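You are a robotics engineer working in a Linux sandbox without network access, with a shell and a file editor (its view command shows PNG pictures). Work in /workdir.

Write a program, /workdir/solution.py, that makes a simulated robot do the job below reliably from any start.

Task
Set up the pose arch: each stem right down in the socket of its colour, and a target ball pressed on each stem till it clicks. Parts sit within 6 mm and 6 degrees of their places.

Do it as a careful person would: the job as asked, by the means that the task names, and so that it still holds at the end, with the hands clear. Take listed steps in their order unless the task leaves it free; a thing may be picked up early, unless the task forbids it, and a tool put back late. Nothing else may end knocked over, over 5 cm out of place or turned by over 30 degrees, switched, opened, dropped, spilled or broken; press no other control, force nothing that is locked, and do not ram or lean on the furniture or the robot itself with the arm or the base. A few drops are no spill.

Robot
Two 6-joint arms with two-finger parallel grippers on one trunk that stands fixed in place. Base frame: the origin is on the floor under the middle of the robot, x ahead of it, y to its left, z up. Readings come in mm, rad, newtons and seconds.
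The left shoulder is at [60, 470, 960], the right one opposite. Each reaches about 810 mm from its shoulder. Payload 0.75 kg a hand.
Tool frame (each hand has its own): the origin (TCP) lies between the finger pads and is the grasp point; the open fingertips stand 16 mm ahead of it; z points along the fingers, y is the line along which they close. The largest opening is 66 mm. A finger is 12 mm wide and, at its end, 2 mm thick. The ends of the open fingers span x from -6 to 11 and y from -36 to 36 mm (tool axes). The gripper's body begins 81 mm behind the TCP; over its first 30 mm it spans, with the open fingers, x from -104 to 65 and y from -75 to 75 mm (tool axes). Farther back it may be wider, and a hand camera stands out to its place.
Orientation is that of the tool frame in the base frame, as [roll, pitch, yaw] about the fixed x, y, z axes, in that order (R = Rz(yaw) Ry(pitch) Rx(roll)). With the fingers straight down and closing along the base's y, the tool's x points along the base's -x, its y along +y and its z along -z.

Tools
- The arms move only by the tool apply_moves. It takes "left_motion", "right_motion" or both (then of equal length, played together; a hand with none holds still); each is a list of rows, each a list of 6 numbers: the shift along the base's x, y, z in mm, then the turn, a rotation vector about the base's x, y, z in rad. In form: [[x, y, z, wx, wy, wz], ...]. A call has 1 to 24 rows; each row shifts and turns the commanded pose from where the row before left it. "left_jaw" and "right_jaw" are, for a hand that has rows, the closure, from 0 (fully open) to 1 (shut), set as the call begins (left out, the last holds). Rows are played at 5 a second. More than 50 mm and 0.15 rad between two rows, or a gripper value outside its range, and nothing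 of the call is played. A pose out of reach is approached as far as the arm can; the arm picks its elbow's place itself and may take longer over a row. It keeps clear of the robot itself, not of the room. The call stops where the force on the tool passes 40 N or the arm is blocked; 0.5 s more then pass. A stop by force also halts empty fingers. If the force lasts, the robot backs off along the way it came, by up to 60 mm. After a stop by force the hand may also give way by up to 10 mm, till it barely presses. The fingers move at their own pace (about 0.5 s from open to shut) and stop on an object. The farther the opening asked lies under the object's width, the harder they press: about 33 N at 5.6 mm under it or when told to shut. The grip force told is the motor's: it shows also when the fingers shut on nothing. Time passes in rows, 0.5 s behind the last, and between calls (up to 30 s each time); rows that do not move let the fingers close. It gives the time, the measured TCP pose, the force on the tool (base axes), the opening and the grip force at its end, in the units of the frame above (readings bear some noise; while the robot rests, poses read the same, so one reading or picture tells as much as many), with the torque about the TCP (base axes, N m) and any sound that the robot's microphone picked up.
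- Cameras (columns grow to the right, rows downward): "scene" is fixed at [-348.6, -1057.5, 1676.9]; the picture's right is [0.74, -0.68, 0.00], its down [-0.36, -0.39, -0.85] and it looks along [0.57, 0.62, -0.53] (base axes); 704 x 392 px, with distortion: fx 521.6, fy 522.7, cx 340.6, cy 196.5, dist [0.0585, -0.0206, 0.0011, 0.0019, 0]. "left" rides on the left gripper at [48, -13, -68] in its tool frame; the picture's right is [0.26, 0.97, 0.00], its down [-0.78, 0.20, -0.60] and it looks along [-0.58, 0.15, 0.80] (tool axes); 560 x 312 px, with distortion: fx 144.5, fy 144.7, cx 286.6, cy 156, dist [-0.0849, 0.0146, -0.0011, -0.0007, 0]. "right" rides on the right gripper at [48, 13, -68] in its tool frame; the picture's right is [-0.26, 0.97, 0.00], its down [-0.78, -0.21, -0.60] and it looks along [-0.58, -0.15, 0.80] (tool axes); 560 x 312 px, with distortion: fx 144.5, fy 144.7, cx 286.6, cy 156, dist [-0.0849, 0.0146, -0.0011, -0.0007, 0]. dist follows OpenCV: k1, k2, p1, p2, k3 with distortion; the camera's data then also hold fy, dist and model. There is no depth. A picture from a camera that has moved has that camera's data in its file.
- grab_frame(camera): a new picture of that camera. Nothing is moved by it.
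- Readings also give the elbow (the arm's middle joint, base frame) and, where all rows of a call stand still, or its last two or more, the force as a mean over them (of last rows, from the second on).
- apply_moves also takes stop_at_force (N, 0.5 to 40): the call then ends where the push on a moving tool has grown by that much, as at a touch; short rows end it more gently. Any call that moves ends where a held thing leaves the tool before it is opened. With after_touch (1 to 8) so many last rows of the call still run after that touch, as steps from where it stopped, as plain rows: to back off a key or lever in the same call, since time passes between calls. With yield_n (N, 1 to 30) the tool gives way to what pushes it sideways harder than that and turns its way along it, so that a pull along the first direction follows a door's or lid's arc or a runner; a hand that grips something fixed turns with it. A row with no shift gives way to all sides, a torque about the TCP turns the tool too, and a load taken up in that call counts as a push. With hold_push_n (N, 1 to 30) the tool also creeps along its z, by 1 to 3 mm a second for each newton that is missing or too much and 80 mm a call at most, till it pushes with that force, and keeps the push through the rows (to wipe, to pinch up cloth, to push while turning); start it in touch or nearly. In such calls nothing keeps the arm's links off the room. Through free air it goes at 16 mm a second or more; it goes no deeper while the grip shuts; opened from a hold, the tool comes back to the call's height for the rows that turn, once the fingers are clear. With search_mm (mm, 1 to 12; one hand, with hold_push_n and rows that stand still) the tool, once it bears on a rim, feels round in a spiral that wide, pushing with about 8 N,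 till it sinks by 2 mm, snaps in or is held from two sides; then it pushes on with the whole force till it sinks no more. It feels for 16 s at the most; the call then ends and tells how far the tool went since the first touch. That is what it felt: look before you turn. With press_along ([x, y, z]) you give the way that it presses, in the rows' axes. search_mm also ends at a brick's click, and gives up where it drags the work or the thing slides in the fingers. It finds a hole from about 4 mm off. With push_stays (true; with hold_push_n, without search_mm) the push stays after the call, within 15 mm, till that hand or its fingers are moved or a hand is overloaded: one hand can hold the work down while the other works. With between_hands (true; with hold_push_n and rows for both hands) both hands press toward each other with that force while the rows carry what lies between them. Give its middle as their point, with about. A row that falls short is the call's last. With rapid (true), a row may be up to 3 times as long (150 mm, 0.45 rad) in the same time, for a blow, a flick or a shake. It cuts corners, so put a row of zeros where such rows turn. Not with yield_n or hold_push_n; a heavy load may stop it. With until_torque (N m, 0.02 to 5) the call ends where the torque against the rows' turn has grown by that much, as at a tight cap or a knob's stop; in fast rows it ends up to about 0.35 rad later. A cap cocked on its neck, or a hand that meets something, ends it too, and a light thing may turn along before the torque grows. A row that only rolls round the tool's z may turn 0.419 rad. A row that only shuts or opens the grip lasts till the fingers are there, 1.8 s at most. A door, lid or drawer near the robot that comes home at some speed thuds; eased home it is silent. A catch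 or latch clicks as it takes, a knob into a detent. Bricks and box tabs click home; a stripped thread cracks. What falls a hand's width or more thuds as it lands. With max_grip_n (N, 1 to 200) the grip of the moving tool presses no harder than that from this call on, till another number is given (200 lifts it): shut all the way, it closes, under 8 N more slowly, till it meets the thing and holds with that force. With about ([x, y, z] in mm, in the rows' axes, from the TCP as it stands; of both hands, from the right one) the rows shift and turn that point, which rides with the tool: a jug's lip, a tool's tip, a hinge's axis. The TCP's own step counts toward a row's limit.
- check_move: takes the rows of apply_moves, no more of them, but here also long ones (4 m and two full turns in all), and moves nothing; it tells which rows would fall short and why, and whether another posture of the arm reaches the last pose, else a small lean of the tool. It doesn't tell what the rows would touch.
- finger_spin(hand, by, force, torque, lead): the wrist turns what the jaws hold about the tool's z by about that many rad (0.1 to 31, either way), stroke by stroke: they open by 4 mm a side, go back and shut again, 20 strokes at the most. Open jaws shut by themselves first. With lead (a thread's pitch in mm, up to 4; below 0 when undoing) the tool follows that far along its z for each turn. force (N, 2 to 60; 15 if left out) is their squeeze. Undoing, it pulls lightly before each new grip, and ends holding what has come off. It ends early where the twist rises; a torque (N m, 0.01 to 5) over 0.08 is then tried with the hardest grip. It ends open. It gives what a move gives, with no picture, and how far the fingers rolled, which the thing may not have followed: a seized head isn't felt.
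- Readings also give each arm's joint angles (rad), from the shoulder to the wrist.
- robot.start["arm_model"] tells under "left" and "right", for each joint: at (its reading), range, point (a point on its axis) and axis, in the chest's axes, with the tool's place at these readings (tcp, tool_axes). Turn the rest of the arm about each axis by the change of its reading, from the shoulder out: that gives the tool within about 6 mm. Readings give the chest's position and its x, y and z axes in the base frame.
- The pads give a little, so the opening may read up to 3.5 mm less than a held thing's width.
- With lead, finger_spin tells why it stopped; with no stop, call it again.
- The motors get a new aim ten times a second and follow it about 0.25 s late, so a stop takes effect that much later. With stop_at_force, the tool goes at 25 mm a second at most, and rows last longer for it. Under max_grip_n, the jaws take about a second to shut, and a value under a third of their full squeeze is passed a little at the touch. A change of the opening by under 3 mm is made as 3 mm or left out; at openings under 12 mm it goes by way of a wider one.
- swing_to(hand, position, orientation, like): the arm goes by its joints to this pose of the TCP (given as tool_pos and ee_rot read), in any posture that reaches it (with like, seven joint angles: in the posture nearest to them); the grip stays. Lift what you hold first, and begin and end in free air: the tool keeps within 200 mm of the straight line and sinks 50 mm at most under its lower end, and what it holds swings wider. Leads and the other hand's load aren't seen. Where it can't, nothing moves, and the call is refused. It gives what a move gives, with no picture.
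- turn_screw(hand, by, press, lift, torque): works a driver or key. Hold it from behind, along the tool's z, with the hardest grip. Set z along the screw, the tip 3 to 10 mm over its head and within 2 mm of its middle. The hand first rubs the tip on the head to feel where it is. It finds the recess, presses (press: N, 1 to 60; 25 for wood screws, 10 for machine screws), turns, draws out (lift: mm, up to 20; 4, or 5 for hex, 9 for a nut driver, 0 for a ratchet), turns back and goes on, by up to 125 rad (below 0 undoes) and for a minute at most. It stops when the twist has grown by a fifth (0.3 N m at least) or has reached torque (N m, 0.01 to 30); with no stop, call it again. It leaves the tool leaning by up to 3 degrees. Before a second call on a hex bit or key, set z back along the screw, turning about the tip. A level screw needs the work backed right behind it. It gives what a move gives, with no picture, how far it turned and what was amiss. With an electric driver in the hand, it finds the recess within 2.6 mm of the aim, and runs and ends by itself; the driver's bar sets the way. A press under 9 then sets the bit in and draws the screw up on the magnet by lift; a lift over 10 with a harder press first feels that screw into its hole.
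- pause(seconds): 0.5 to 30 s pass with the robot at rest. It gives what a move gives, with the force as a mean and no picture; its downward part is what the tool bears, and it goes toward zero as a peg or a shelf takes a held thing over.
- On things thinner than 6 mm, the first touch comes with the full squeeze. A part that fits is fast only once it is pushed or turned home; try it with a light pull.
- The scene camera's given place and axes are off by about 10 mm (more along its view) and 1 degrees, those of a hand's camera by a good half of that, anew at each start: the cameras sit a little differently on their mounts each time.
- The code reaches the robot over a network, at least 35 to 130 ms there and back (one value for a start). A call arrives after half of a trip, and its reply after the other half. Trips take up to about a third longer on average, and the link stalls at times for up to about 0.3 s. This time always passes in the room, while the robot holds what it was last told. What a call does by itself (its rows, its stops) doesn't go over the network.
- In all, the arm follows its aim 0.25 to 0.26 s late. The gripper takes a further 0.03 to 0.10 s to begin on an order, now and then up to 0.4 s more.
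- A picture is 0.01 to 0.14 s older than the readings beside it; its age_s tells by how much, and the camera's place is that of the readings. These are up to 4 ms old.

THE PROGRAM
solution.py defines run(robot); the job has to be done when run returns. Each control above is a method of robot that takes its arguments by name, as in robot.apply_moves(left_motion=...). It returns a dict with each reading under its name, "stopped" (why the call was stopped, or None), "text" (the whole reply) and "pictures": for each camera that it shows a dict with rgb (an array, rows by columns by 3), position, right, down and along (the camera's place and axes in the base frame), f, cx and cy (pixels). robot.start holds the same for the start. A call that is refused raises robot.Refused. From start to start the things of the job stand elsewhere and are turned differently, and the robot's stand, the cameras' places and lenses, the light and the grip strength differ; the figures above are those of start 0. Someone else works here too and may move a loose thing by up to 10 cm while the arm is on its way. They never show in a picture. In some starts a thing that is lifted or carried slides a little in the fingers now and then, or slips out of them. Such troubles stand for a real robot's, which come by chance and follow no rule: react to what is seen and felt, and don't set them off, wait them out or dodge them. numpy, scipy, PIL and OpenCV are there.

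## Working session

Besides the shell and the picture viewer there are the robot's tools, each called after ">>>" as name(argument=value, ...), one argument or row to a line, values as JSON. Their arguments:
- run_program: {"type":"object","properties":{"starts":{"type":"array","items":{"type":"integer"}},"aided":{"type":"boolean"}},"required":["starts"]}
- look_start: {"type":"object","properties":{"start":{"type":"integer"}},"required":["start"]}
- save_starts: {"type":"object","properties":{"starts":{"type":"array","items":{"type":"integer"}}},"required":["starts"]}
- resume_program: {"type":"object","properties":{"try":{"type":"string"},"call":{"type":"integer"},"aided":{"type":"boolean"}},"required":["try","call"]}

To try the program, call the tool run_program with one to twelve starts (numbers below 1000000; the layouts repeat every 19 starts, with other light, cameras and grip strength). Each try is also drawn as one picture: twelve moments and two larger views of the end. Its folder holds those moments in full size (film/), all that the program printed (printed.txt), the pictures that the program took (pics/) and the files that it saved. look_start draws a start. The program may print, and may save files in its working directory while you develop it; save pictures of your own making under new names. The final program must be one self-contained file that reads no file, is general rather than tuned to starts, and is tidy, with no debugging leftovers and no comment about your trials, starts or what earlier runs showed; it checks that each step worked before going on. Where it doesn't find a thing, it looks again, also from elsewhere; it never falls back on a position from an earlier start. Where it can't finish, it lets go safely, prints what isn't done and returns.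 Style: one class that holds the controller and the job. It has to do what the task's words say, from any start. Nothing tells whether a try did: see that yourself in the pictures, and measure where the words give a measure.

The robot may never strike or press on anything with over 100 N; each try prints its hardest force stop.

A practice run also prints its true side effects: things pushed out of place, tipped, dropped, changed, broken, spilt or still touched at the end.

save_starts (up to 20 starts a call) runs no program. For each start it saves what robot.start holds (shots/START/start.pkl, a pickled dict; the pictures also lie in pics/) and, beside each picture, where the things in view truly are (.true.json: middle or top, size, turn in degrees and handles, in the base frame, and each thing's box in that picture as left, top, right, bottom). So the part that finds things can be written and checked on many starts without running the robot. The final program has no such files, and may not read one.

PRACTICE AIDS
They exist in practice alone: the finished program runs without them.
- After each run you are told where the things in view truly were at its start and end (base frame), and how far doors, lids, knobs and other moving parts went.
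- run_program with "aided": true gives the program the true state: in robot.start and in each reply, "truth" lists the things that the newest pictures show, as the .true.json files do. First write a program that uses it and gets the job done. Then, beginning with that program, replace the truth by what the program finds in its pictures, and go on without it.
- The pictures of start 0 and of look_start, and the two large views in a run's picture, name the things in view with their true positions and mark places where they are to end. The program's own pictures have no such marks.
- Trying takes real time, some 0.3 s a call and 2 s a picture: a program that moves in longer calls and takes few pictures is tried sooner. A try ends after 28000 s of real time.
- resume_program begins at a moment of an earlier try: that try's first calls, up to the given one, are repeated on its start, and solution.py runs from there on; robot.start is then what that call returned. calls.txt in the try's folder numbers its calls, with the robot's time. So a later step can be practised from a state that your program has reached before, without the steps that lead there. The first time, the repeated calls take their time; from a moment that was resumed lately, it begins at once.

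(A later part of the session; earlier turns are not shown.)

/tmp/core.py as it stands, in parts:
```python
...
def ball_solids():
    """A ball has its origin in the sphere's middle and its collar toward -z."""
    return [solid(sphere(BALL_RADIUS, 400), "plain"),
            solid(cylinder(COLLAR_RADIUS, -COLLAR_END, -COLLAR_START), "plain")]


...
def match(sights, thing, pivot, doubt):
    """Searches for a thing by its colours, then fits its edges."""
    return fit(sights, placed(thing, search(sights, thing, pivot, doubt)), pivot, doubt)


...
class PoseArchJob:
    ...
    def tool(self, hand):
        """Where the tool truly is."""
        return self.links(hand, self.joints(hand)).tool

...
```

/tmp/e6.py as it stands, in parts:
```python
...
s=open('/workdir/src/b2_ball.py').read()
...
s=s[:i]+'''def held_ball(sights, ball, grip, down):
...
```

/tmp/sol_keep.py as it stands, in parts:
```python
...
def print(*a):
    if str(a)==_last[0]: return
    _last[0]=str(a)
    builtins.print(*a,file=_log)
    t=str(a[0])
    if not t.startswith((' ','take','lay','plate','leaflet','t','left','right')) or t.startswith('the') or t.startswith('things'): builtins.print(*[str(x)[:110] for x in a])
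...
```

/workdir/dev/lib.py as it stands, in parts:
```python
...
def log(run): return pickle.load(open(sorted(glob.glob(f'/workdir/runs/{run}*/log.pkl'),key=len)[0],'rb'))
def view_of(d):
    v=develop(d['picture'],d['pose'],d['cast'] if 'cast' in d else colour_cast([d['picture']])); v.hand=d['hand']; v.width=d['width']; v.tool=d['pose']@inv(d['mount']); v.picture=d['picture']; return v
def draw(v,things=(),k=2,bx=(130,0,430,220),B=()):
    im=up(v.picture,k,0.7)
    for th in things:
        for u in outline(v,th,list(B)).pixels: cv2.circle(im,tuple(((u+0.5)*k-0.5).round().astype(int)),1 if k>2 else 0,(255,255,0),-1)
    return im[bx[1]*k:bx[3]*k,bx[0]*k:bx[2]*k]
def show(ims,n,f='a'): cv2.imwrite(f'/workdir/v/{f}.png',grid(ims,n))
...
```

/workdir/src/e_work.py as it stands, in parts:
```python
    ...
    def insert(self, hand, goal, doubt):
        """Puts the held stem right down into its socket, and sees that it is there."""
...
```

```bash
cd /workdir; awk '/PECK purple right ball 6 miss spot -2.23/{p=1} p' runs/040_start5034/log.txt | head -22 | cut -c1-130; cat > /tmp/r51.py <<'EOF'
import sys; sys.path.insert(0,'/workdir/dev')
from lib import *
V,M=log('040_start5034')
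ims=[]
for d in V:
    if 519<d['call']<=712:
        v=view_of(d); th=[]
        print(d['call'],d['by'],d['load'],d['width'])
        if d['load']: th=[Record(solids=ball_solids(),pose=v.tool@d['grip'])]
        ims.append(draw(v,th,3,(200,10,370,200)))
show(ims[:12],4)
EOF
python /tmp/r51.py
```

```text
  PECK purple right ball 6 miss spot -2.23 0.36 at -0.73 0.22 z 9.23 slope 0.55 679
   push 2.5 0 [ 0.51 -0.46  9.53] 3.5
   push 2.5 0 [1.   0.13 7.83] 4.8
   push 2.5 0 [0.15 0.6  5.23] 1.9
   push 5.226655831958055 0 [ 0.78 -2.67  3.67] 6.3
   push 3.668235353953037 0 [ 0.69 -2.49  3.59] 4.8
   push 3.591197298129032 4 [ 1.75 -0.9   3.14] 10.6
   push 3.1432659883530505 8 [ 2.64 -0.24  2.65] 14.2
   push 3.0 12 [ 3.75 -0.54  2.15] 19.4
   push 3.0 16 [ 3.82 -0.24  1.82] 21.0
   push 3.0 20 [ 3.62 -0.2   1.72] 25.0
   push 3.0 24 [ 3.86 -0.13  1.4 ] 25.9
  PECK purple right ball 7 miss spot -2.30 0.12 at -2.72 1.33 z 1.40 slope 0.55 694
lay ball right [-208.53    4.21   26.18  147.86   85.37  -51.25] 696
  grip 0.89 [ 0.06  0.03  0.07 -0.8   0.12  0.9 ] 
  examined [-212.65    0.37   15.14] tilt 70.0 yaw 59.0 3 16.6
take ball right [   3.      0.      6.5    -0.   -105.01   -0.  ] [0.47 0.32 2.33 0.19 0.62 2.64] 719
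  change [ 0.01  0.11 -1.36 -0.2   1.63  0.73] 0.0
  width 25.8 33.2
  grip 0.79 [ 0.21  0.21  0.37  0.45  0.86 -1.32] 
  aim 4.0 19.0 [-0.66  0.44 -1.22 -0.01 -0.01 -0.01]
  grip 0.81 [-0.38 -0.16  1.07  0.23  0.65 -0.4 ] 
524 ['take', 'fetch', 'install'] None 41.8
526 ['look_from_sides', 'take', 'fetch'] None 41.8
528 ['look_from_sides', 'take', 'fetch'] None 41.8
535 ['take', 'fetch', 'install'] ball 25.8
539 ['take_aim', 'press', 'install'] ball 25.8
541 ['look_from_sides', 'take_aim', 'press'] ball 25.8
543 ['look_from_sides', 'take_aim', 'press'] ball 25.8
546 ['take_aim', 'press', 'install'] ball 25.8
630 ['take_aim', 'press', 'install'] ball 25.8
632 ['look_from_sides', 'take_aim', 'press'] ball 25.8
634 ['look_from_sides', 'take_aim', 'press'] ball 25.8
637 ['take_aim', 'press', 'install'] ball 25.8
704 ['lay_down', 'back_out', 'feel_in'] ball 25.8
```

View /workdir/v/a.png

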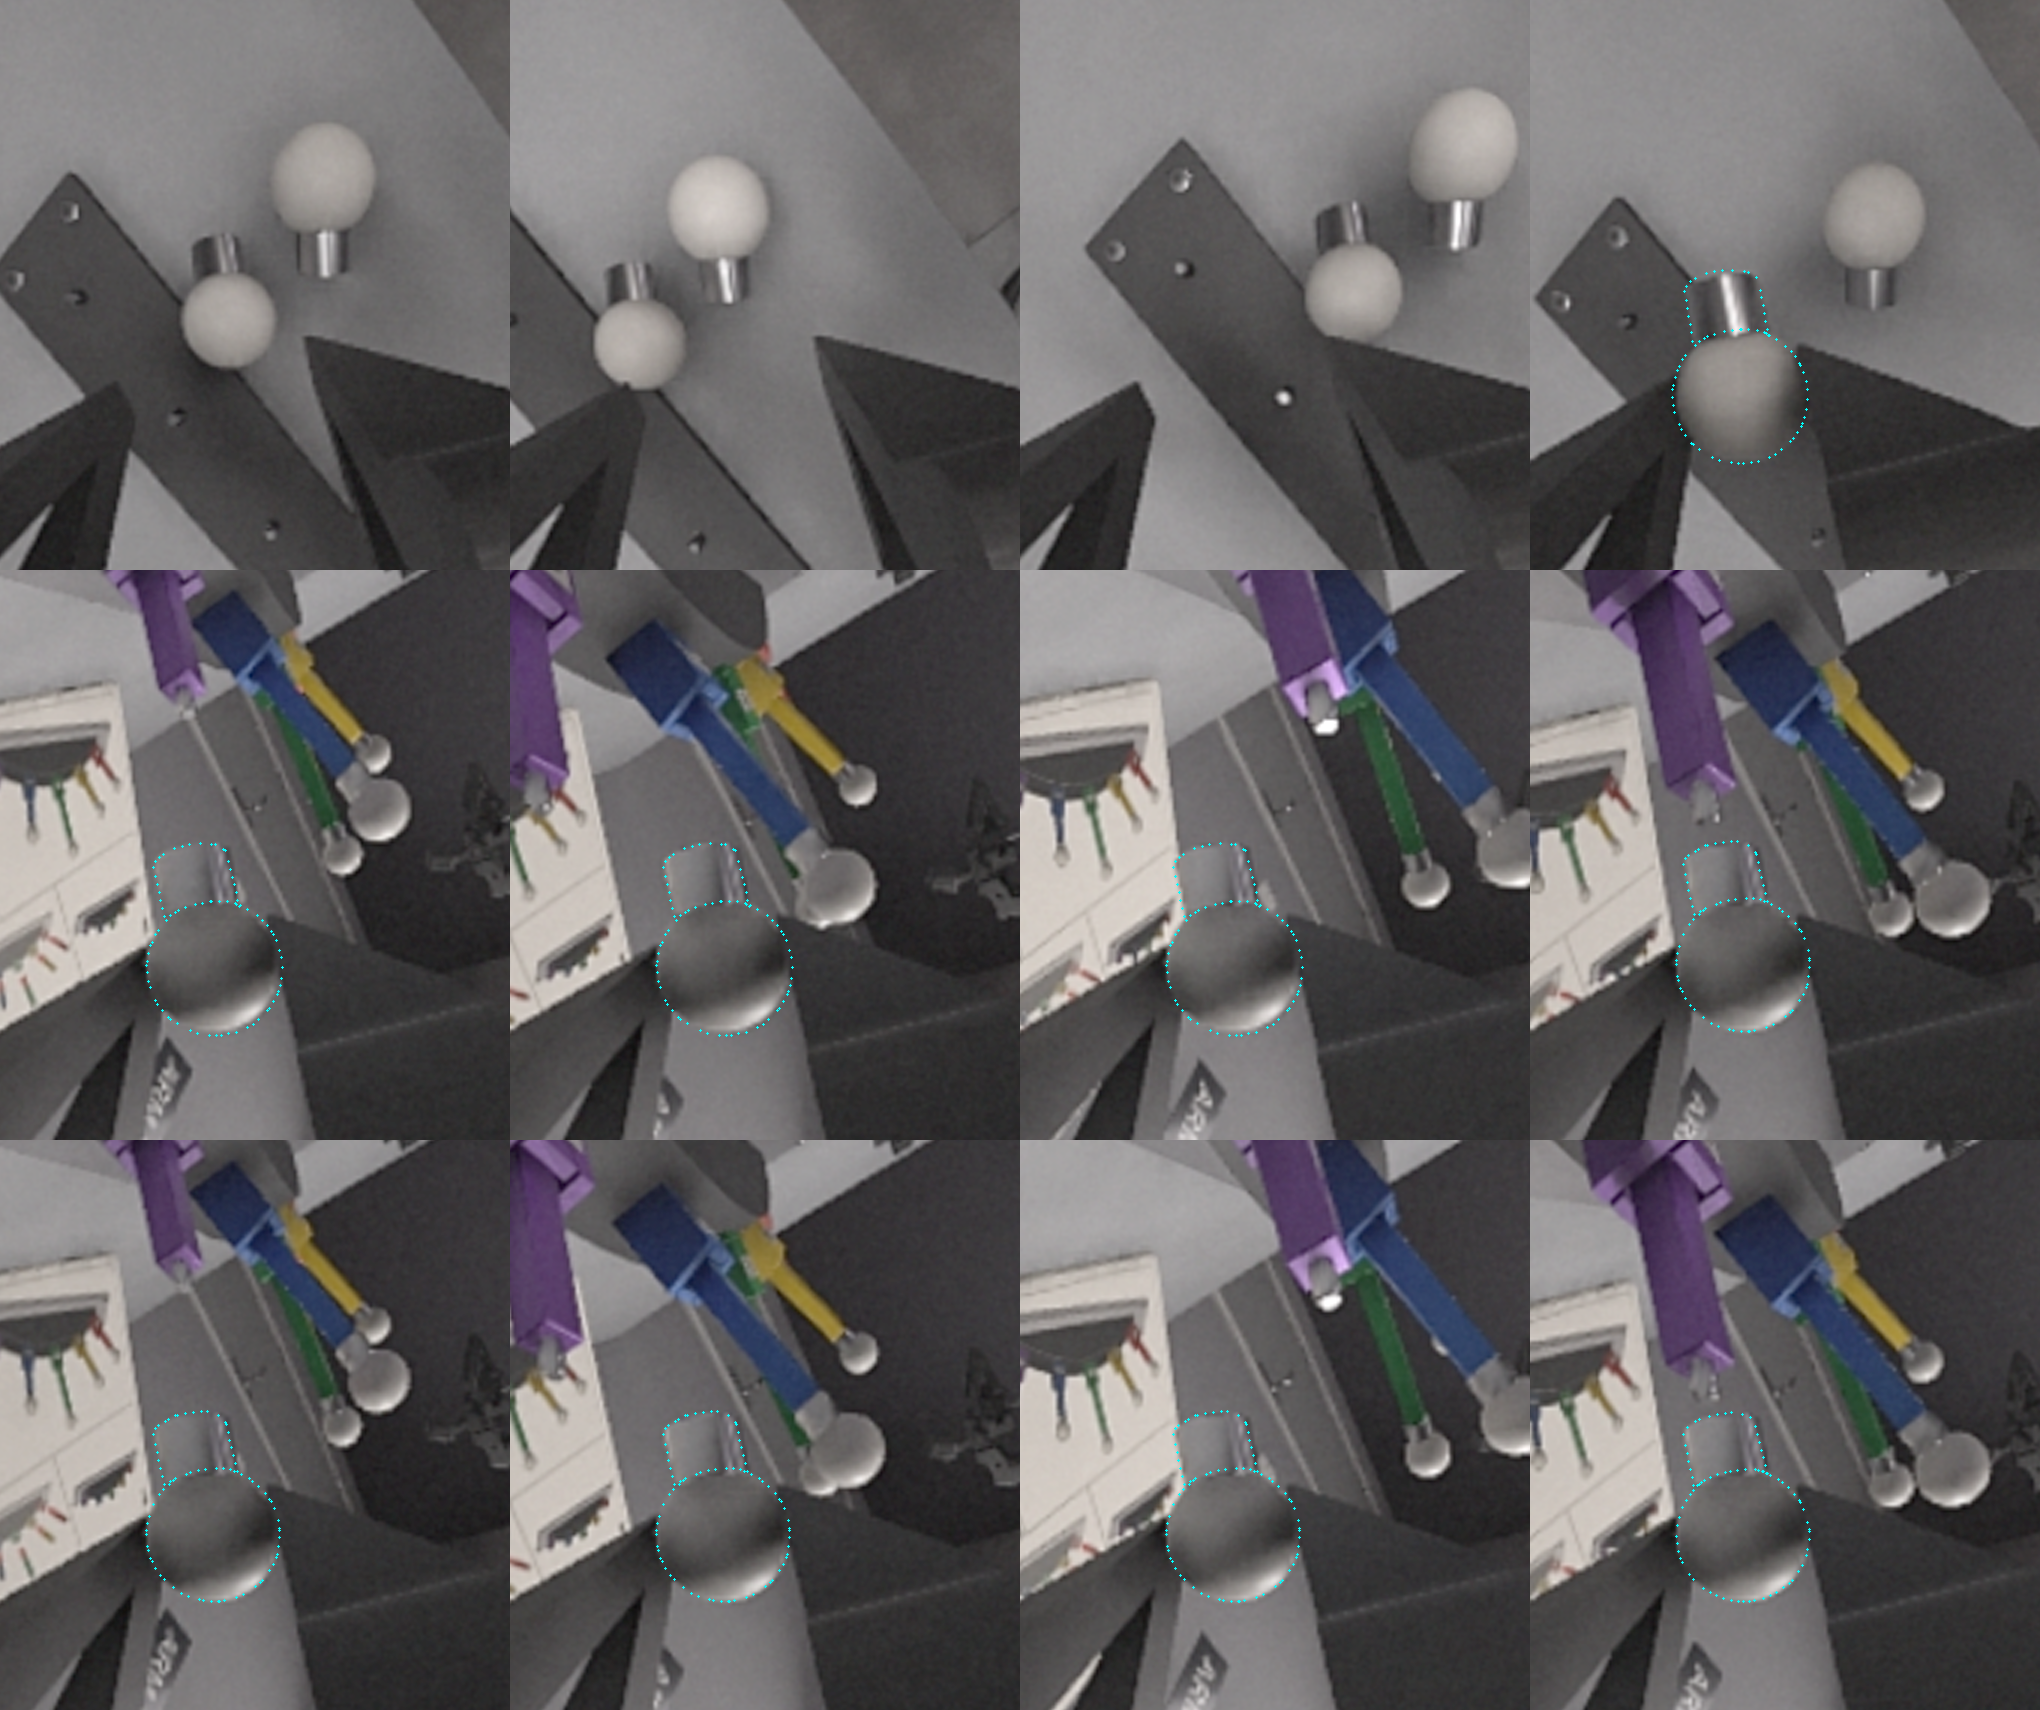

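```bash
cd /workdir; cat > /tmp/r65.py <<'EOF'
import re,glob,numpy as np,collections
C=collections.Counter(); R=[]
for f in sorted(glob.glob('runs/03[1-9]_*/log.txt')+glob.glob('runs/04*/log.txt')):
    seq=[]
    for l in open(f):
        m=re.match(r'\s+push (\S+) (\S+) \[\s*(\S+)\s+(\S+)\s+(\S+?)\s*\] (\S+)',l)
        if m: seq.append([float(x) for x in m.groups()])
        elif 'PECK' in l:
            if ' ball ' in l and seq and seq[-1][4]<5.5:
                ok=' in ' in l; t=l.split()
                if ok: C[seq[-1][1]]+=1; R.append((seq[-1][1],seq[-2][5],seq[-2][4],seq[-1][4]))
                if not ok or seq[-1][1]>=20: print(f[5:-8],t[1],t[2],ok,' '.join('%d:%.1f,%.1f,%.1f(%.0f)'%(s[1],s[2],s[3],s[4],s[5]) for s in seq[-8:] if s[4]<6))
            seq=[]
print(sorted(C.items())); R=np.array(R); print(np.percentile(R[:,1],[5,50,95,100]),np.percentile(R[:,2],[0,5,50,95,100]))
EOF
python /tmp/r65.py | cut -c1-230
```

```text
031_start201 purple right True 0:-0.7,-0.3,3.6(8) 0:1.7,-0.1,3.3(12) 4:1.3,0.0,2.8(14) 8:1.1,-0.0,2.4(14) 12:0.5,0.4,2.3(16) 16:-0.1,0.7,1.6(23) 20:-2.4,3.4,-2.4(26)
032_start381 yellow right False 0:0.5,1.6,2.7(3) 0:0.5,1.6,2.6(4) 4:1.5,-0.8,1.8(8) 8:1.9,-2.5,0.8(11) 8:1.9,-2.8,0.8(12) 12:2.1,-2.9,0.3(15) 16:2.3,-3.0,-0.2(20) 20:2.8,-3.7,-0.4(25)
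032_start381 yellow right False 0:0.9,-0.7,2.2(2) 0:1.1,-0.5,2.1(3) 4:2.0,-2.4,1.4(6) 8:2.6,-3.1,0.2(10) 8:1.9,-3.1,-0.1(11) 12:2.6,-4.0,-0.6(14) 16:2.9,-4.3,-0.8(21) 20:3.0,-4.6,-1.1(26)
032_start383 blue right True 4:1.5,-1.6,2.4(9) 8:1.5,-1.8,2.2(13) 12:1.4,-1.8,1.7(17) 16:1.9,-1.4,0.7(19) 16:2.0,-1.1,0.4(18) 20:2.0,-1.3,0.2(23) 24:1.9,-1.7,0.1(28) 28:1.7,-1.7,-0.5(29)
032_start389 purple right False 0:1.8,1.1,3.7(2) 0:1.6,-0.2,2.4(4) 0:2.1,-0.1,2.2(9) 4:0.5,0.8,1.5(6) 8:0.4,1.5,1.4(17) 12:-0.1,0.7,1.1(15) 16:-0.5,0.5,0.6(23)
033_start381 yellow right True 0:0.4,-0.4,3.0(2) 4:1.2,-1.9,2.2(7) 8:2.3,-2.9,1.4(12) 12:2.6,-4.0,0.8(16) 16:3.1,-4.8,0.5(20) 20:3.1,-4.7,0.1(22) 24:2.6,-4.5,-1.0(24) 24:2.5,-4.7,-1.8(26)
035_start2005 green right False 0:0.2,0.0,3.4(3) 0:0.7,-0.1,3.3(4) 4:0.6,-0.1,3.0(6) 8:1.2,-0.1,2.9(12) 12:0.8,-0.5,2.7(11) 16:-0.2,0.4,2.5(15) 20:0.9,-0.6,2.5(19) 24:1.1,-0.9,2.2(26)
035_start2005 green right False 0:0.2,1.3,4.0(2) 0:1.1,0.4,3.3(4) 4:0.7,-0.2,3.0(4) 8:0.7,0.3,2.6(11) 12:0.9,0.2,2.4(14) 16:0.7,0.4,2.4(15) 20:0.8,0.2,2.1(22) 24:0.7,0.2,2.0(25)
035_start2005 green right False 0:-0.1,0.4,2.9(5) 0:0.7,0.7,2.9(2) 4:0.8,0.6,2.5(8) 8:0.6,-0.6,1.8(10) 12:1.5,-1.3,1.6(12) 16:-0.7,0.6,1.7(13) 20:0.9,-1.0,0.9(18) 24:-0.7,0.0,0.8(20)
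035_start2005 green right True 0:0.4,-0.1,1.5(3) 0:0.6,0.1,1.2(4) 4:0.6,-0.1,1.0(8) 8:0.9,-0.0,0.4(11) 12:0.8,0.4,-0.1(14) 16:0.6,-0.1,-0.4(17) 20:0.5,-0.2,-0.8(19) 24:-0.0,-0.6,-1.6(24)
035_start2005 blue right True 0:0.1,0.5,5.5(6) 0:0.4,0.4,5.1(6) 4:0.2,0.3,1.6(8) 4:0.5,0.8,1.3(10) 8:0.9,0.9,1.1(14) 12:0.9,1.1,0.9(12) 16:1.0,1.4,0.7(16) 20:0.2,1.6,-0.4(19)
036_start571 purple right False 0:1.0,-2.1,-3.0(6) 4:0.9,-0.3,-3.3(6) 8:1.6,-0.1,-4.6(12) 8:1.4,-0.1,-4.7(10) 12:0.9,0.2,-5.8(11) 12:1.0,0.7,-5.9(10) 16:0.6,0.9,-6.7(12) 20:-10.9,4.9,-26.9(10)
036_start573 red left False 0:2.1,-2.0,5.4(5) 4:0.7,-1.9,5.4(13) 8:1.5,-1.4,5.0(15) 12:0.5,-0.9,4.8(22) 16:-0.3,1.3,4.5(18) 20:-0.1,1.6,4.0(31) 24:0.5,1.6,3.5(32)
036_start582 green right False 0:-0.1,0.0,0.1(3) 0:-0.0,0.1,-0.2(3) 4:0.3,0.6,-0.6(7) 8:0.7,0.5,-0.8(11) 12:0.7,0.2,-0.8(13) 16:0.8,0.1,-0.9(17) 20:0.8,-0.2,-1.0(22) 24:0.9,-1.2,-0.7(25)
036_start582 green right False 0:0.1,-0.4,-0.2(3) 0:0.3,-0.3,-0.3(4) 4:0.5,-0.0,-0.5(4) 8:0.6,-0.8,-0.6(8) 12:0.7,-0.6,-0.7(15) 16:1.0,-0.0,-0.9(17) 20:1.0,-1.9,-0.5(15) 24:1.4,-1.5,-0.7(25)
036_start582 green right False 0:0.7,-0.6,-0.3(4) 0:0.9,-0.2,-0.4(4) 4:1.1,-0.5,-0.6(9) 8:1.5,-0.6,-0.7(11) 12:0.4,-1.7,-0.6(7) 16:0.8,-1.2,-0.8(18) 20:1.5,-1.1,-0.9(20) 24:1.5,-1.2,-1.2(25)
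036_start582 green right False 0:-0.1,-0.5,-0.4(2) 0:0.1,-0.1,-0.5(4) 4:0.6,0.3,-1.0(8) 8:0.4,-0.1,-1.0(8) 12:1.1,-0.7,-0.9(16) 16:0.2,-1.4,-0.7(11) 20:0.6,-1.6,-0.9(22) 24:0.7,-1.4,-1.0(26)
036_start582 green right False 0:-0.1,-0.4,-0.6(1) 0:0.3,-0.1,-0.6(3) 4:0.5,-0.2,-0.6(7) 8:0.6,-0.2,-0.7(11) 12:0.7,-0.6,-0.8(13) 16:0.9,0.2,-1.0(17) 20:1.0,-2.4,-1.0(17) 24:1.2,-1.1,-1.1(24)
036_start582 green right False 0:0.1,-0.6,-0.4(2) 0:0.7,0.5,-0.5(2) 4:1.0,0.4,-0.7(7) 8:1.0,-0.0,-0.8(12) 12:1.1,0.1,-0.9(15) 16:1.2,-0.4,-0.7(20) 20:1.2,-0.5,-0.8(21) 24:1.5,-0.8,-1.0(25)
036_start582 green right False 0:0.9,-0.1,0.0(2) 0:1.0,0.0,-0.5(4) 4:1.1,-0.1,-0.7(8) 8:1.1,-0.1,-0.8(12) 12:1.5,-0.5,-0.9(15) 16:0.8,-1.3,-0.9(11) 20:1.4,-1.4,-1.1(23) 24:1.8,-1.4,-1.3(26)
036_start582 green right False 24:8.9,-1.4,-64.1(22) 24:8.3,-1.1,-66.7(22) 24:8.9,-0.8,-68.8(22) 24:8.5,-0.8,-71.7(22) 24:8.5,-0.5,-77.5(19) 24:8.6,-0.3,-83.5(20) 24:8.8,-0.3,-84.8(24) 24:9.0,-0.3,-85.5(22)
036_start587 green right True 0:0.2,0.4,5.5(2) 0:0.5,-0.9,1.6(4) 0:0.5,-0.1,1.5(3) 4:0.5,-0.6,1.2(9) 8:0.2,-1.4,1.3(11) 12:1.2,-0.2,1.2(13) 16:-0.6,-0.2,1.1(10) 20:0.0,-0.5,-0.1(22)
036_start587 blue right True 0:-0.4,-0.1,3.7(8) 0:0.7,-0.1,1.4(8) 0:1.5,1.2,1.5(9) 4:1.1,0.3,1.3(7) 8:0.7,0.1,1.1(14) 12:0.7,-0.0,0.9(15) 16:0.1,1.2,0.8(7) 20:-0.0,0.1,-0.3(22)
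037_start3003 blue right True 0:-0.1,0.2,4.7(5) 0:0.5,0.6,2.1(6) 0:0.7,1.1,1.9(7) 4:1.0,0.8,1.4(11) 8:0.9,1.0,1.1(10) 12:0.8,0.4,0.9(18) 16:0.5,0.5,0.8(14) 20:0.4,0.4,0.1(16)
037_start3012 green right True 0:0.3,-0.2,5.0(3) 0:0.6,0.3,2.2(3) 0:0.6,0.2,2.0(4) 4:0.4,-0.8,1.7(8) 8:0.5,-0.5,1.5(11) 12:0.9,0.4,1.4(15) 16:-0.5,-0.8,1.2(10) 20:-0.1,-0.4,0.3(22)
038_start3014 blue right False 0:1.2,0.2,0.6(9) 4:1.4,0.6,0.4(13) 8:1.3,0.2,0.3(13) 12:0.9,-1.2,0.3(12) 16:1.5,0.2,0.3(23) 20:1.2,-0.8,0.1(20) 24:1.8,-0.5,-1.6(25) 24:1.9,-1.3,-2.1(23)
038_start3016 green right True 0:0.4,-0.8,4.9(3) 0:0.9,0.1,1.2(3) 0:1.1,0.2,1.0(5) 4:1.0,-0.1,0.7(8) 8:0.8,-0.5,0.2(12) 12:0.8,-0.2,0.2(16) 16:-0.8,-1.2,0.3(14) 20:-0.2,-1.1,-0.8(21)
038_start4113 green left True 0:0.0,0.5,3.1(2) 0:0.6,-0.4,2.1(4) 0:0.8,-0.7,1.9(5) 4:0.7,-0.8,1.7(1) 8:0.8,0.0,1.6(12) 12:1.2,0.0,1.6(15) 16:-0.3,1.1,1.3(11) 20:0.7,0.9,0.7(22)
038_start4118 blue right True 0:-0.1,0.2,5.3(7) 0:1.2,-1.2,1.9(5) 0:2.1,-0.8,2.1(9) 4:1.4,-0.9,1.4(7) 8:1.0,-0.5,0.9(13) 12:1.3,-0.5,0.2(16) 16:0.9,-0.1,0.5(7) 20:1.7,-0.3,-0.4(23)
039_start5017 green right True 0:0.1,-0.7,4.9(2) 0:0.6,0.4,1.6(5) 0:0.3,0.5,1.5(5) 4:0.7,0.3,1.3(9) 8:0.9,0.5,1.2(12) 12:0.9,0.1,1.3(17) 16:-0.4,-1.5,1.5(12) 20:0.8,-0.1,0.3(21)
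039_start5019 blue right True 0:0.4,1.3,2.7(5) 4:0.8,0.8,2.4(11) 8:0.8,0.8,1.7(14) 12:0.9,0.9,1.3(16) 16:1.0,0.5,0.4(17) 16:0.8,0.8,-0.2(21) 20:0.9,0.7,-0.7(22) 24:0.5,0.5,-1.4(26)
039_start5024 blue right True 0:1.6,-0.9,5.5(-0) 0:1.7,-1.7,4.0(6) 0:1.4,-1.2,3.2(6) 4:1.5,-1.2,2.9(7) 8:1.4,-1.4,2.5(10) 12:1.2,-1.4,2.3(12) 16:1.9,-2.0,2.0(19) 20:-1.2,-0.9,-1.9(17)
039_start5025 yellow left True 0:0.6,-0.2,5.2(5) 0:1.4,0.3,1.7(8) 0:1.7,1.1,1.4(5) 4:1.3,0.4,0.9(6) 8:1.6,0.8,0.8(15) 12:2.4,1.2,0.8(18) 16:1.9,-0.5,0.7(9) 20:2.5,0.0,-0.2(20)
039_start5027 blue right True 0:-0.2,0.4,4.6(8) 0:1.6,0.7,1.4(9) 0:1.5,1.3,0.9(2) 4:2.3,2.2,0.7(12) 8:1.9,0.6,0.3(10) 12:2.5,1.6,0.1(16) 16:1.1,0.1,0.3(6) 20:1.0,0.8,-1.1(23)
040_start5024 green right True 0:0.2,-0.2,3.8(3) 0:0.3,0.4,1.7(3) 0:0.3,-0.0,1.6(4) 4:0.4,0.2,0.9(8) 8:0.4,0.3,0.8(11) 12:1.3,0.8,0.8(14) 16:-1.0,-0.5,1.4(12) 20:0.2,-0.0,-0.1(21)
040_start5032 green right True 0:0.5,0.3,2.4(3) 0:0.2,-0.9,1.4(2) 0:0.2,-0.8,1.4(3) 4:0.3,-0.5,1.1(7) 8:-0.0,-0.3,0.9(9) 12:0.2,-0.4,0.6(13) 16:0.8,0.3,0.7(16) 20:1.0,0.0,-0.5(21)
040_start5034 purple right False 0:0.8,-2.7,3.7(6) 0:0.7,-2.5,3.6(5) 4:1.8,-0.9,3.1(11) 8:2.6,-0.2,2.6(14) 12:3.8,-0.5,2.1(19) 16:3.8,-0.2,1.8(21) 20:3.6,-0.2,1.7(25) 24:3.9,-0.1,1.4(26)
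[(8.0, 9), (12.0, 242), (16.0, 122), (20.0, 15), (24.0, 3), (28.0, 1)]
[ 7.155 13.5   18.245 27.8  ] [-1.79   -0.4525  0.555   1.4845  2.6   ]
```

```bash
cd /workdir && ls src && wc -l src/*.py solution.py && cat src/e_work.py
```

```text
a_geo.py
b2_ball.py
b_vis.py
c_arm.py
d_parts.py
e_find.py
e_plan.py
e_work.py
z_dev.py
z_fault.py
z_final.py
z_t1.py
z_t2.py
z_t3.py
z_t4.py
z_t5.py
z_t6.py
z_t7.py
z_t8.py
z_t9.py
   268 src/a_geo.py
   131 src/b2_ball.py
   261 src/b_vis.py
   455 src/c_arm.py
    80 src/d_parts.py
   178 src/e_find.py
   125 src/e_plan.py
   308 src/e_work.py
    20 src/z_dev.py
    48 src/z_fault.py
     4 src/z_final.py
    15 src/z_t1.py
    37 src/z_t2.py
    15 src/z_t3.py
    21 src/z_t4.py
    25 src/z_t5.py
    32 src/z_t6.py
    22 src/z_t7.py
    22 src/z_t8.py
    19 src/z_t9.py
  1826 solution.py
  3912 total

    # --- handling parts

    def check_grip(self, views):
        """Sees how the load lies between the pads, in pictures that its hand has taken."""
        hand = views[0].hand
        arm = self.arms[hand]
        if not self.holds_well(hand):
            raise Setback("the %s has slipped between the pads" % arm.load.name)
        fingers = [Record(solids=finger_solids(self.width(hand))[::2], pose=np.eye(4))]
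        sights = [(Record(**{**vars(view), "pose": self.mount(hand)}), fingers) for view in views]
        found = (held_stem(sights, arm.load, arm.grip) if arm.load.colour else
                 held_ball(sights, arm.load, arm.grip, -self.tool(hand)[2, :3]))
        print("  grip %.2f" % found.share, to_step(shift(-PAD_X, 0, -8) @ found.pose @ inv(arm.grip) @ shift(PAD_X, 0, 8)) * S6, "SLID" * int(norm(to_step(inv(arm.grip) @ found.pose) * (1, 1, 1, 30, 30, 0)) > 3))  # DBG
        if found.share > 0.35:
            arm.grip = found.pose

    def take(self, part, hand, grip, stops):
        """Picks a part up, after a last look at it."""
        print("take", part.name, hand, to_step(grip) * S6, stops[0], self.calls)  # DBG
        self.jaws(hand, part.opening)
        self.travel(hand, stops[1])
        views, planned = [self.look(hand)], self.links(hand, stops[0]).tool
        if part.state != "racked":
            views += self.look_from_sides(hand, self.tool(hand))
        pose = self.locate(views, part)
        if pose is None:
            self.lose(part)
        else:
            part.pose = self.rested(part, pose)
        if self.notice_balls(views[0]) or pose is None:
            raise Setback("things near the %s aren't where they were" % part.name)
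        tool = nearest_spin(part, pose, planned @ grip) @ inv(grip)
        sunk = part.pose[2, 3] - pose[2, 3]  # A part that is seen below the table shows the arm's own error.
        change = to_step(inv(planned) @ shift(z=sunk) @ tool)
        print("  change", change * S6, round(sunk, 1))  # DBG
        if norm(change[:3]) > 7 or norm(change[3:]) > 0.15 or sunk > 10:
            raise Setback("the %s lies otherwise than planned for" % part.name)
        self.move(hand, tool @ shift(z=5 - self.BACK))
        for short in (14, 3):
            self.move(hand, tool @ shift(z=-short))
        if not self.bears(hand):
            self.move(hand, tool, within=1.2)
        grip = inv(self.tool(hand)) @ tool @ grip
        self.jaws(hand, 0)
        print("  width", self.width(hand), self.reading[hand + "_grip_force"])  # DBG
        if abs(self.width(hand) - part.thickness) > 2:
            self.jaws(hand, part.opening)
            self.move(hand, tool @ shift(z=-self.BACK))
            self.lose(part)
            raise Setback("the grip on the %s failed" % part.name)
        up, arm = way_out(part), self.arms[hand]
        arm.load, arm.grip, part.state = part, centred(part, grip), "held"
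        self.move(hand, shift(*up * self.RAISE) @ tool)
        self.check_grip([self.look(hand)])
        if about_to_fall(part, arm.grip):
            self.put_back(hand)
            raise Setback("the ball slid as it was lifted")

    def put_back(self, hand):
        """Lets a ball go just over where it was lifted from; if it stood on a peg, over that."""
        ball, pose = self.arms[hand].load, self.carried(hand)
        lifted = carry(pose, ball.hull)[:, 2].min() - carry(ball.pose, ball.hull)[:, 2].min()
        self.bring(hand, shift(z=(12 if ball.pose[2, 2] > 0.7 else 2) - lifted) @ pose)
        self.release(hand, "glimpsed")

    def release(self, hand, state):
        """Takes the push off, lets the load go and draws the hand back."""
        self.jaws(hand, 0)
        arm, tool = self.arms[hand], self.tool(hand)
        part, arm.load = arm.load, None
        part.pose, part.state = tool @ arm.grip, state
        self.jaws(hand, part.opening)
        self.move(hand, tool @ shift(z=-self.BACK))

    def lay_down(self, hand, goal):
        """Lays the load on the table, where a hand can best take it again to fit it."""
        arm = self.arms[hand]
        part, stops = arm.load, self.plan_laying(hand, goal)
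        pose = self.links(hand, stops[0]).tool @ arm.grip
        print("lay", part.name, hand, to_step(inv(self.arch.pose) @ pose @ inv(part.lying)) * S6, self.calls)  # DBG
        self.travel(hand, stops[3])
        view = self.look(hand)
        if self.holds_well(hand):
            self.check_grip([view])
        if self.notice_balls(view) or angle(self.carried(hand)[:3, 2], pose[:3, 2]) > 8:
            raise Setback("the %s can't be laid down as planned" % part.name)
        self.bring(hand, shift(z=12) @ pose)
        self.bring(hand, pose, within=1.2, mm=3)
        self.release(hand, "loose" if part.colour else "glimpsed")

    def take_aim(self, hand, goal):
        """Measures the load and what it goes onto, from several sides. Gives the load's pose when it is home."""
        arm, views = self.arms[hand], [self.look(hand)]

        def seat():
            found = match(self.sights(views, goal.holder), goal.holder, goal.mouth, goal.doubt)
            print("  aim", found.met.sum(), found.seen.sum(), to_step(inv(goal.mouth) @ found.pose @ inv(goal.holder.pose) @ goal.mouth) * S6)  # DBG
            if found.share < 0.3 and len(views) > 1:
                raise Setback("the %s place isn't plain to see" % goal.colour)
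            return nearest_spin(arm.load, found.pose @ inv(goal.holder.pose) @ goal.pose, self.carried(hand))

        views += self.look_from_sides(hand, seat() @ shift(z=goal.depth + 22) @ inv(arm.grip))
        self.check_grip(views[1:] or views)
        if about_to_fall(arm.load, arm.grip):
            raise Setback("the ball has slid on the way")
        above = seat() @ shift(z=goal.depth + 9)
        self.bring(hand, above @ shift(z=10))
        self.bring(hand, above)
        views.append(self.look(hand))
        return seat()

    def push(self, hand, seat, goal):
        """Feeds the load along the seat's axis till it is stuck: gently at first, with force once it has entered.

        Gives its place in the seat's frame after each step.
        """
        places, snaps = [(inv(seat) @ self.carried(hand))[:3, 3]], self.snaps
        step, force = 2.5, 0
        for _ in range(24):
            try:
                path = self.line(hand, seat @ shift(z=places[-1][2] - step) @ inv(self.arms[hand].grip), 2)
                self.follow(hand, path, -force * seat[:3, 2])
            except Setback as setback:
                print(setback)
                return places + [(inv(seat) @ self.carried(hand))[:3, 3]]
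            places.append((inv(seat) @ self.carried(hand))[:3, 3])
            print("   push", step, force, places[-1], (seat[:3, 2] @ self.reading[hand + "_contact_force"]).round(1))  # DBG
            height = places[-1][2]
            entered, stuck = height < goal.entered, places[-2][2] - height < 0.9
            if self.snaps > snaps or height < goal.too_deep or not self.holds_well(hand):
                break
            if entered:
                beside = goal.nearly_home < height < goal.entered - 3.5  # Nothing in the hole would stop it here.
                if stuck and (force >= goal.force or beside):
                    break
                step, force = np.clip(height, 3, 10), force + 4 * stuck
            else:
                if stuck and step >= (4.5 if height < goal.depth + 2 else 6.5):  # Higher up, friction may hold it back.
                    break
                step, force = step + 2 if stuck else 2.5, 0
        return places

    def back_out(self, hand, above, goal):
        """Gives up on a load that isn't held as it seems to be, so that it can be taken anew."""
        part = self.arms[hand].load
        if not self.holds_well(hand):  # The fingers may have shut on what the load was to go onto.
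            self.release(hand, "lost")
            self.lose(part)
            raise Setback("the %s has jumped out of the grip" % part.name)
        self.jaws(hand, 0)
        self.bring(hand, above, mm=5)
        self.lay_down(hand, goal)

    def feel_in(self, hand, seat, goal, doubt, home):
        """Touches down wherever the hole is likeliest till the load slips in, and tells if it then went home."""
        spots = lattice(np.arange(-9, 9.1, 0.25), np.arange(-9, 9.1, 0.25), 0)[:, :, 0]
        # A camera tells least along its line of sight.
        eye = carry(inv(seat) @ self.tool(hand), self.mount(hand)[:3, 3]) - (0, 0, (inv(seat) @ goal.mouth)[2, 3])
        sight = unit(eye * (1, 1, 0))
        along, across = spots @ sight, spots @ np.cross(sight, UP)
        chance = sum(share / (long * wide) * np.exp(-0.5 * (np.hypot((along + 0.5) / long, across / wide) / doubt) ** 2)
                     for share, long, wide in ((0.8, 1.3, 0.5), (0.2, 2.5, 1.0)))
        hover, drift = goal.depth + 5, np.zeros(3)
        for touch in range(12):
            spot = spots.reshape(-1, 3)[np.argmax(gaussian_filter(chance, 3))]
            aim = seat @ shift(*spot - drift)
            self.bring(hand, aim @ shift(z=hover), within=1.0)
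            places = self.push(hand, aim, goal)
            height = places[-1][2]
            at_rim = next(place for place in places if place[2] < max(height, goal.depth - 1.5) + 0.5)
            landed = spot - drift + at_rim * (1, 1, 0)
            print("  PECK", goal.colour, hand, "ball" if goal.force > 20 else "stem", touch, "in" if home(height) else "miss", "spot %.2f %.2f at %.2f %.2f z %.2f" % (*[p @ w for p in (spot, landed) for w in (sight, np.cross(sight, UP))], height), "slope %.2f" % (eye[2] / (eye @ sight)), self.calls)  # DBG
            if home(height):
                return True
            if not (goal.entered < height < goal.depth + 8 and self.holds_well(hand)):
                self.back_out(hand, aim @ shift(*places[-1][:2], max(height, goal.depth) + 20), goal)
                return False
            hover, drift = max(height, goal.depth - 1) + 3.5, drift + np.clip(landed - spot, -2, 2) / (1.5 + touch)
            self.bring(hand, aim @ shift(*places[-1][:2], hover), mm=5)
            if not self.arms[hand].synced:
                break
            chance *= 1 - 0.85 / (1 + np.exp((norm(spots - landed, axis=2) - goal.play) / 0.2))
            if touch == 0:  # An error along the line of sight shows in the height of the rim, too.
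                chance *= 0.1 + np.exp(-0.5 * (height - goal.depth - along * eye[2] / (eye @ sight)) ** 2)
        self.bring(hand, seat @ shift(z=goal.depth + 20))
        return False

    def insert(self, hand, goal, doubt):
        """Puts the held stem right down into its socket, and sees that it is there."""
        stem, seat = self.arms[hand].load, self.take_aim(hand, goal)
        if self.feel_in(hand, seat, goal, doubt, lambda height: goal.too_deep < height < goal.nearly_home):
            self.release(hand, "loose")
            found = match(self.sights([self.look(hand)], stem), placed(stem, seat), seat, spread((0.5, 0.5, 6), 1))
            print("  seated", found.met, found.seen, to_step(inv(seat) @ found.pose) * S6)  # DBG
            self.settle(stem, nearest_spin(stem, goal.pose, seat) @ inv(seat) @ found.pose)
            if found.share < 0.4:
                self.lose(stem)

    def press(self, hand, goal, doubt):
        """Presses the held ball onto its stem till it clicks, and sees that it stays there."""
        ball, seat, snaps = self.arms[hand].load, self.take_aim(hand, goal), self.snaps
        if self.feel_in(hand, seat, goal, doubt, lambda height: self.snaps > snaps):
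            self.release(hand, "fitted")
            self.lose(ball)
            crowned = new_stem(goal.colour, crowned=True)
            crowned.pose, crowned.state = goal.holder.pose, "seated"
            found = match(self.sights([self.look(hand)], goal.holder), crowned, goal.mouth, goal.doubt)
            print("  crowned", found.met, found.seen, to_step(inv(goal.mouth) @ found.pose @ inv(goal.holder.pose) @ goal.mouth) * S6)  # DBG
            if found.met[1:].sum() >= 0.3 * found.seen[1:].sum():
                self.stems[goal.colour] = crowned

    # --- the order of work

    def fetch(self, goal, parts):
        """Takes one of these parts, if possible one that can be fitted at once. Tells if a hand could get at any."""
        parts = sorted(parts, key=lambda part: norm(part.pose[:3, 3] - goal.pose[:3, 3]) + 2000 * self.whim())
        for planner, part in product((self.plan_fitting, self.plan_relay), parts):
            plan = planner(part, goal)
            if plan is not None:
                self.take(part, *plan)
                return True
        for part in parts:
            print("no hand can take the", part.name, "as it seems to lie")
            part.state = "glimpsed" if part.state == "loose" else part.state
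        return False

    def loaded_hand(self):
        """The hand that holds a part, if any; a part that has slipped out is noted as lost."""
        for hand, arm in self.arms.items():
            if arm.load is not None:
                if self.width(hand) > 3:
                    return hand
                part, arm.load = arm.load, None
                part.pose = self.carried(hand)
                self.lose(part)
        return None

    def install(self, goal, find_parts, fit_load, done):
        """Fetches and fits one part, trying again after a setback. A part that won't go in is taken anew."""
        tries, self.setbacks = 2, 0
        for turns_left in range(22, 0, -1):
            try:
                hand = self.loaded_hand()
                if hand is None:
                    tries, parts = 0, [] if done() or turns_left < 5 else find_parts()
                    if done() or not self.fetch(goal, parts):
                        return
                    continue
                part, grip = self.arms[hand].load, self.arms[hand].grip
                ready = (part.name == goal.takes and self.holds_well(hand) and in_view(part, grip)
                         and not about_to_fall(part, grip))
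                stops = self.first_clear(self.fitting(hand, part, grip[None], goal), 0, 0)
                if ready and stops is not None and tries < 2 and turns_left > 3:
                    tries += 1
                    self.travel(hand, stops[3])
                    fit_load(hand, goal, 1.6 ** (tries - 1))
                else:
                    self.lay_down(hand, goal)
            except TROUBLES as setback:
                print(setback)
                self.setbacks += 1

    def seat_stem(self, colour):
        stem = self.stems[colour]

        def parts():
            if stem.state == "glimpsed":
                self.lose(stem)
            if stem.state == "lost":
                self.find_stem(stem)
            return [stem] * (stem.state != "lost")

        self.install(self.socket(colour), parts, self.insert, lambda: stem.state == "seated")

    def crown_stem(self, colour):
        def parts():
            self.find_balls()
            return [ball for ball in self.balls if ball.state == "loose"]

        if self.stems[colour].state == "seated":
            self.install(self.pin(colour), parts, self.press, lambda: self.stems[colour].crowned)

    def undone(self):
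        return (["the %s isn't in its socket" % stem.name for stem in self.stems.values() if stem.state != "seated"] +
                ["the %s has no ball" % stem.name for stem in self.stems.values() if not stem.crowned])

    def run(self):
        try:
            self.survey()
            self.report()  # DBG
            for _ in range(3):
                for colour in ("green", "yellow", "red", "purple", "blue") * 2:
                    self.seat_stem(colour)
                for colour in ("green", "blue", "yellow", "purple", "red"):
                    self.crown_stem(colour)
                for colour in HUES:
                    if self.stems[colour].state == "seated":
                        with suppress(*TROUBLES):
                            self.inspect(self.stems[colour])
                if not self.undone():
                    break
        except TROUBLES as setback:
            print(setback)
        for hand in SIDES:
            with suppress(Setback):
                self.go(hand, self.home(hand))
        print("Not done: " + "; ".join(self.undone()) if self.undone() else "The pose arch is set up.")
```

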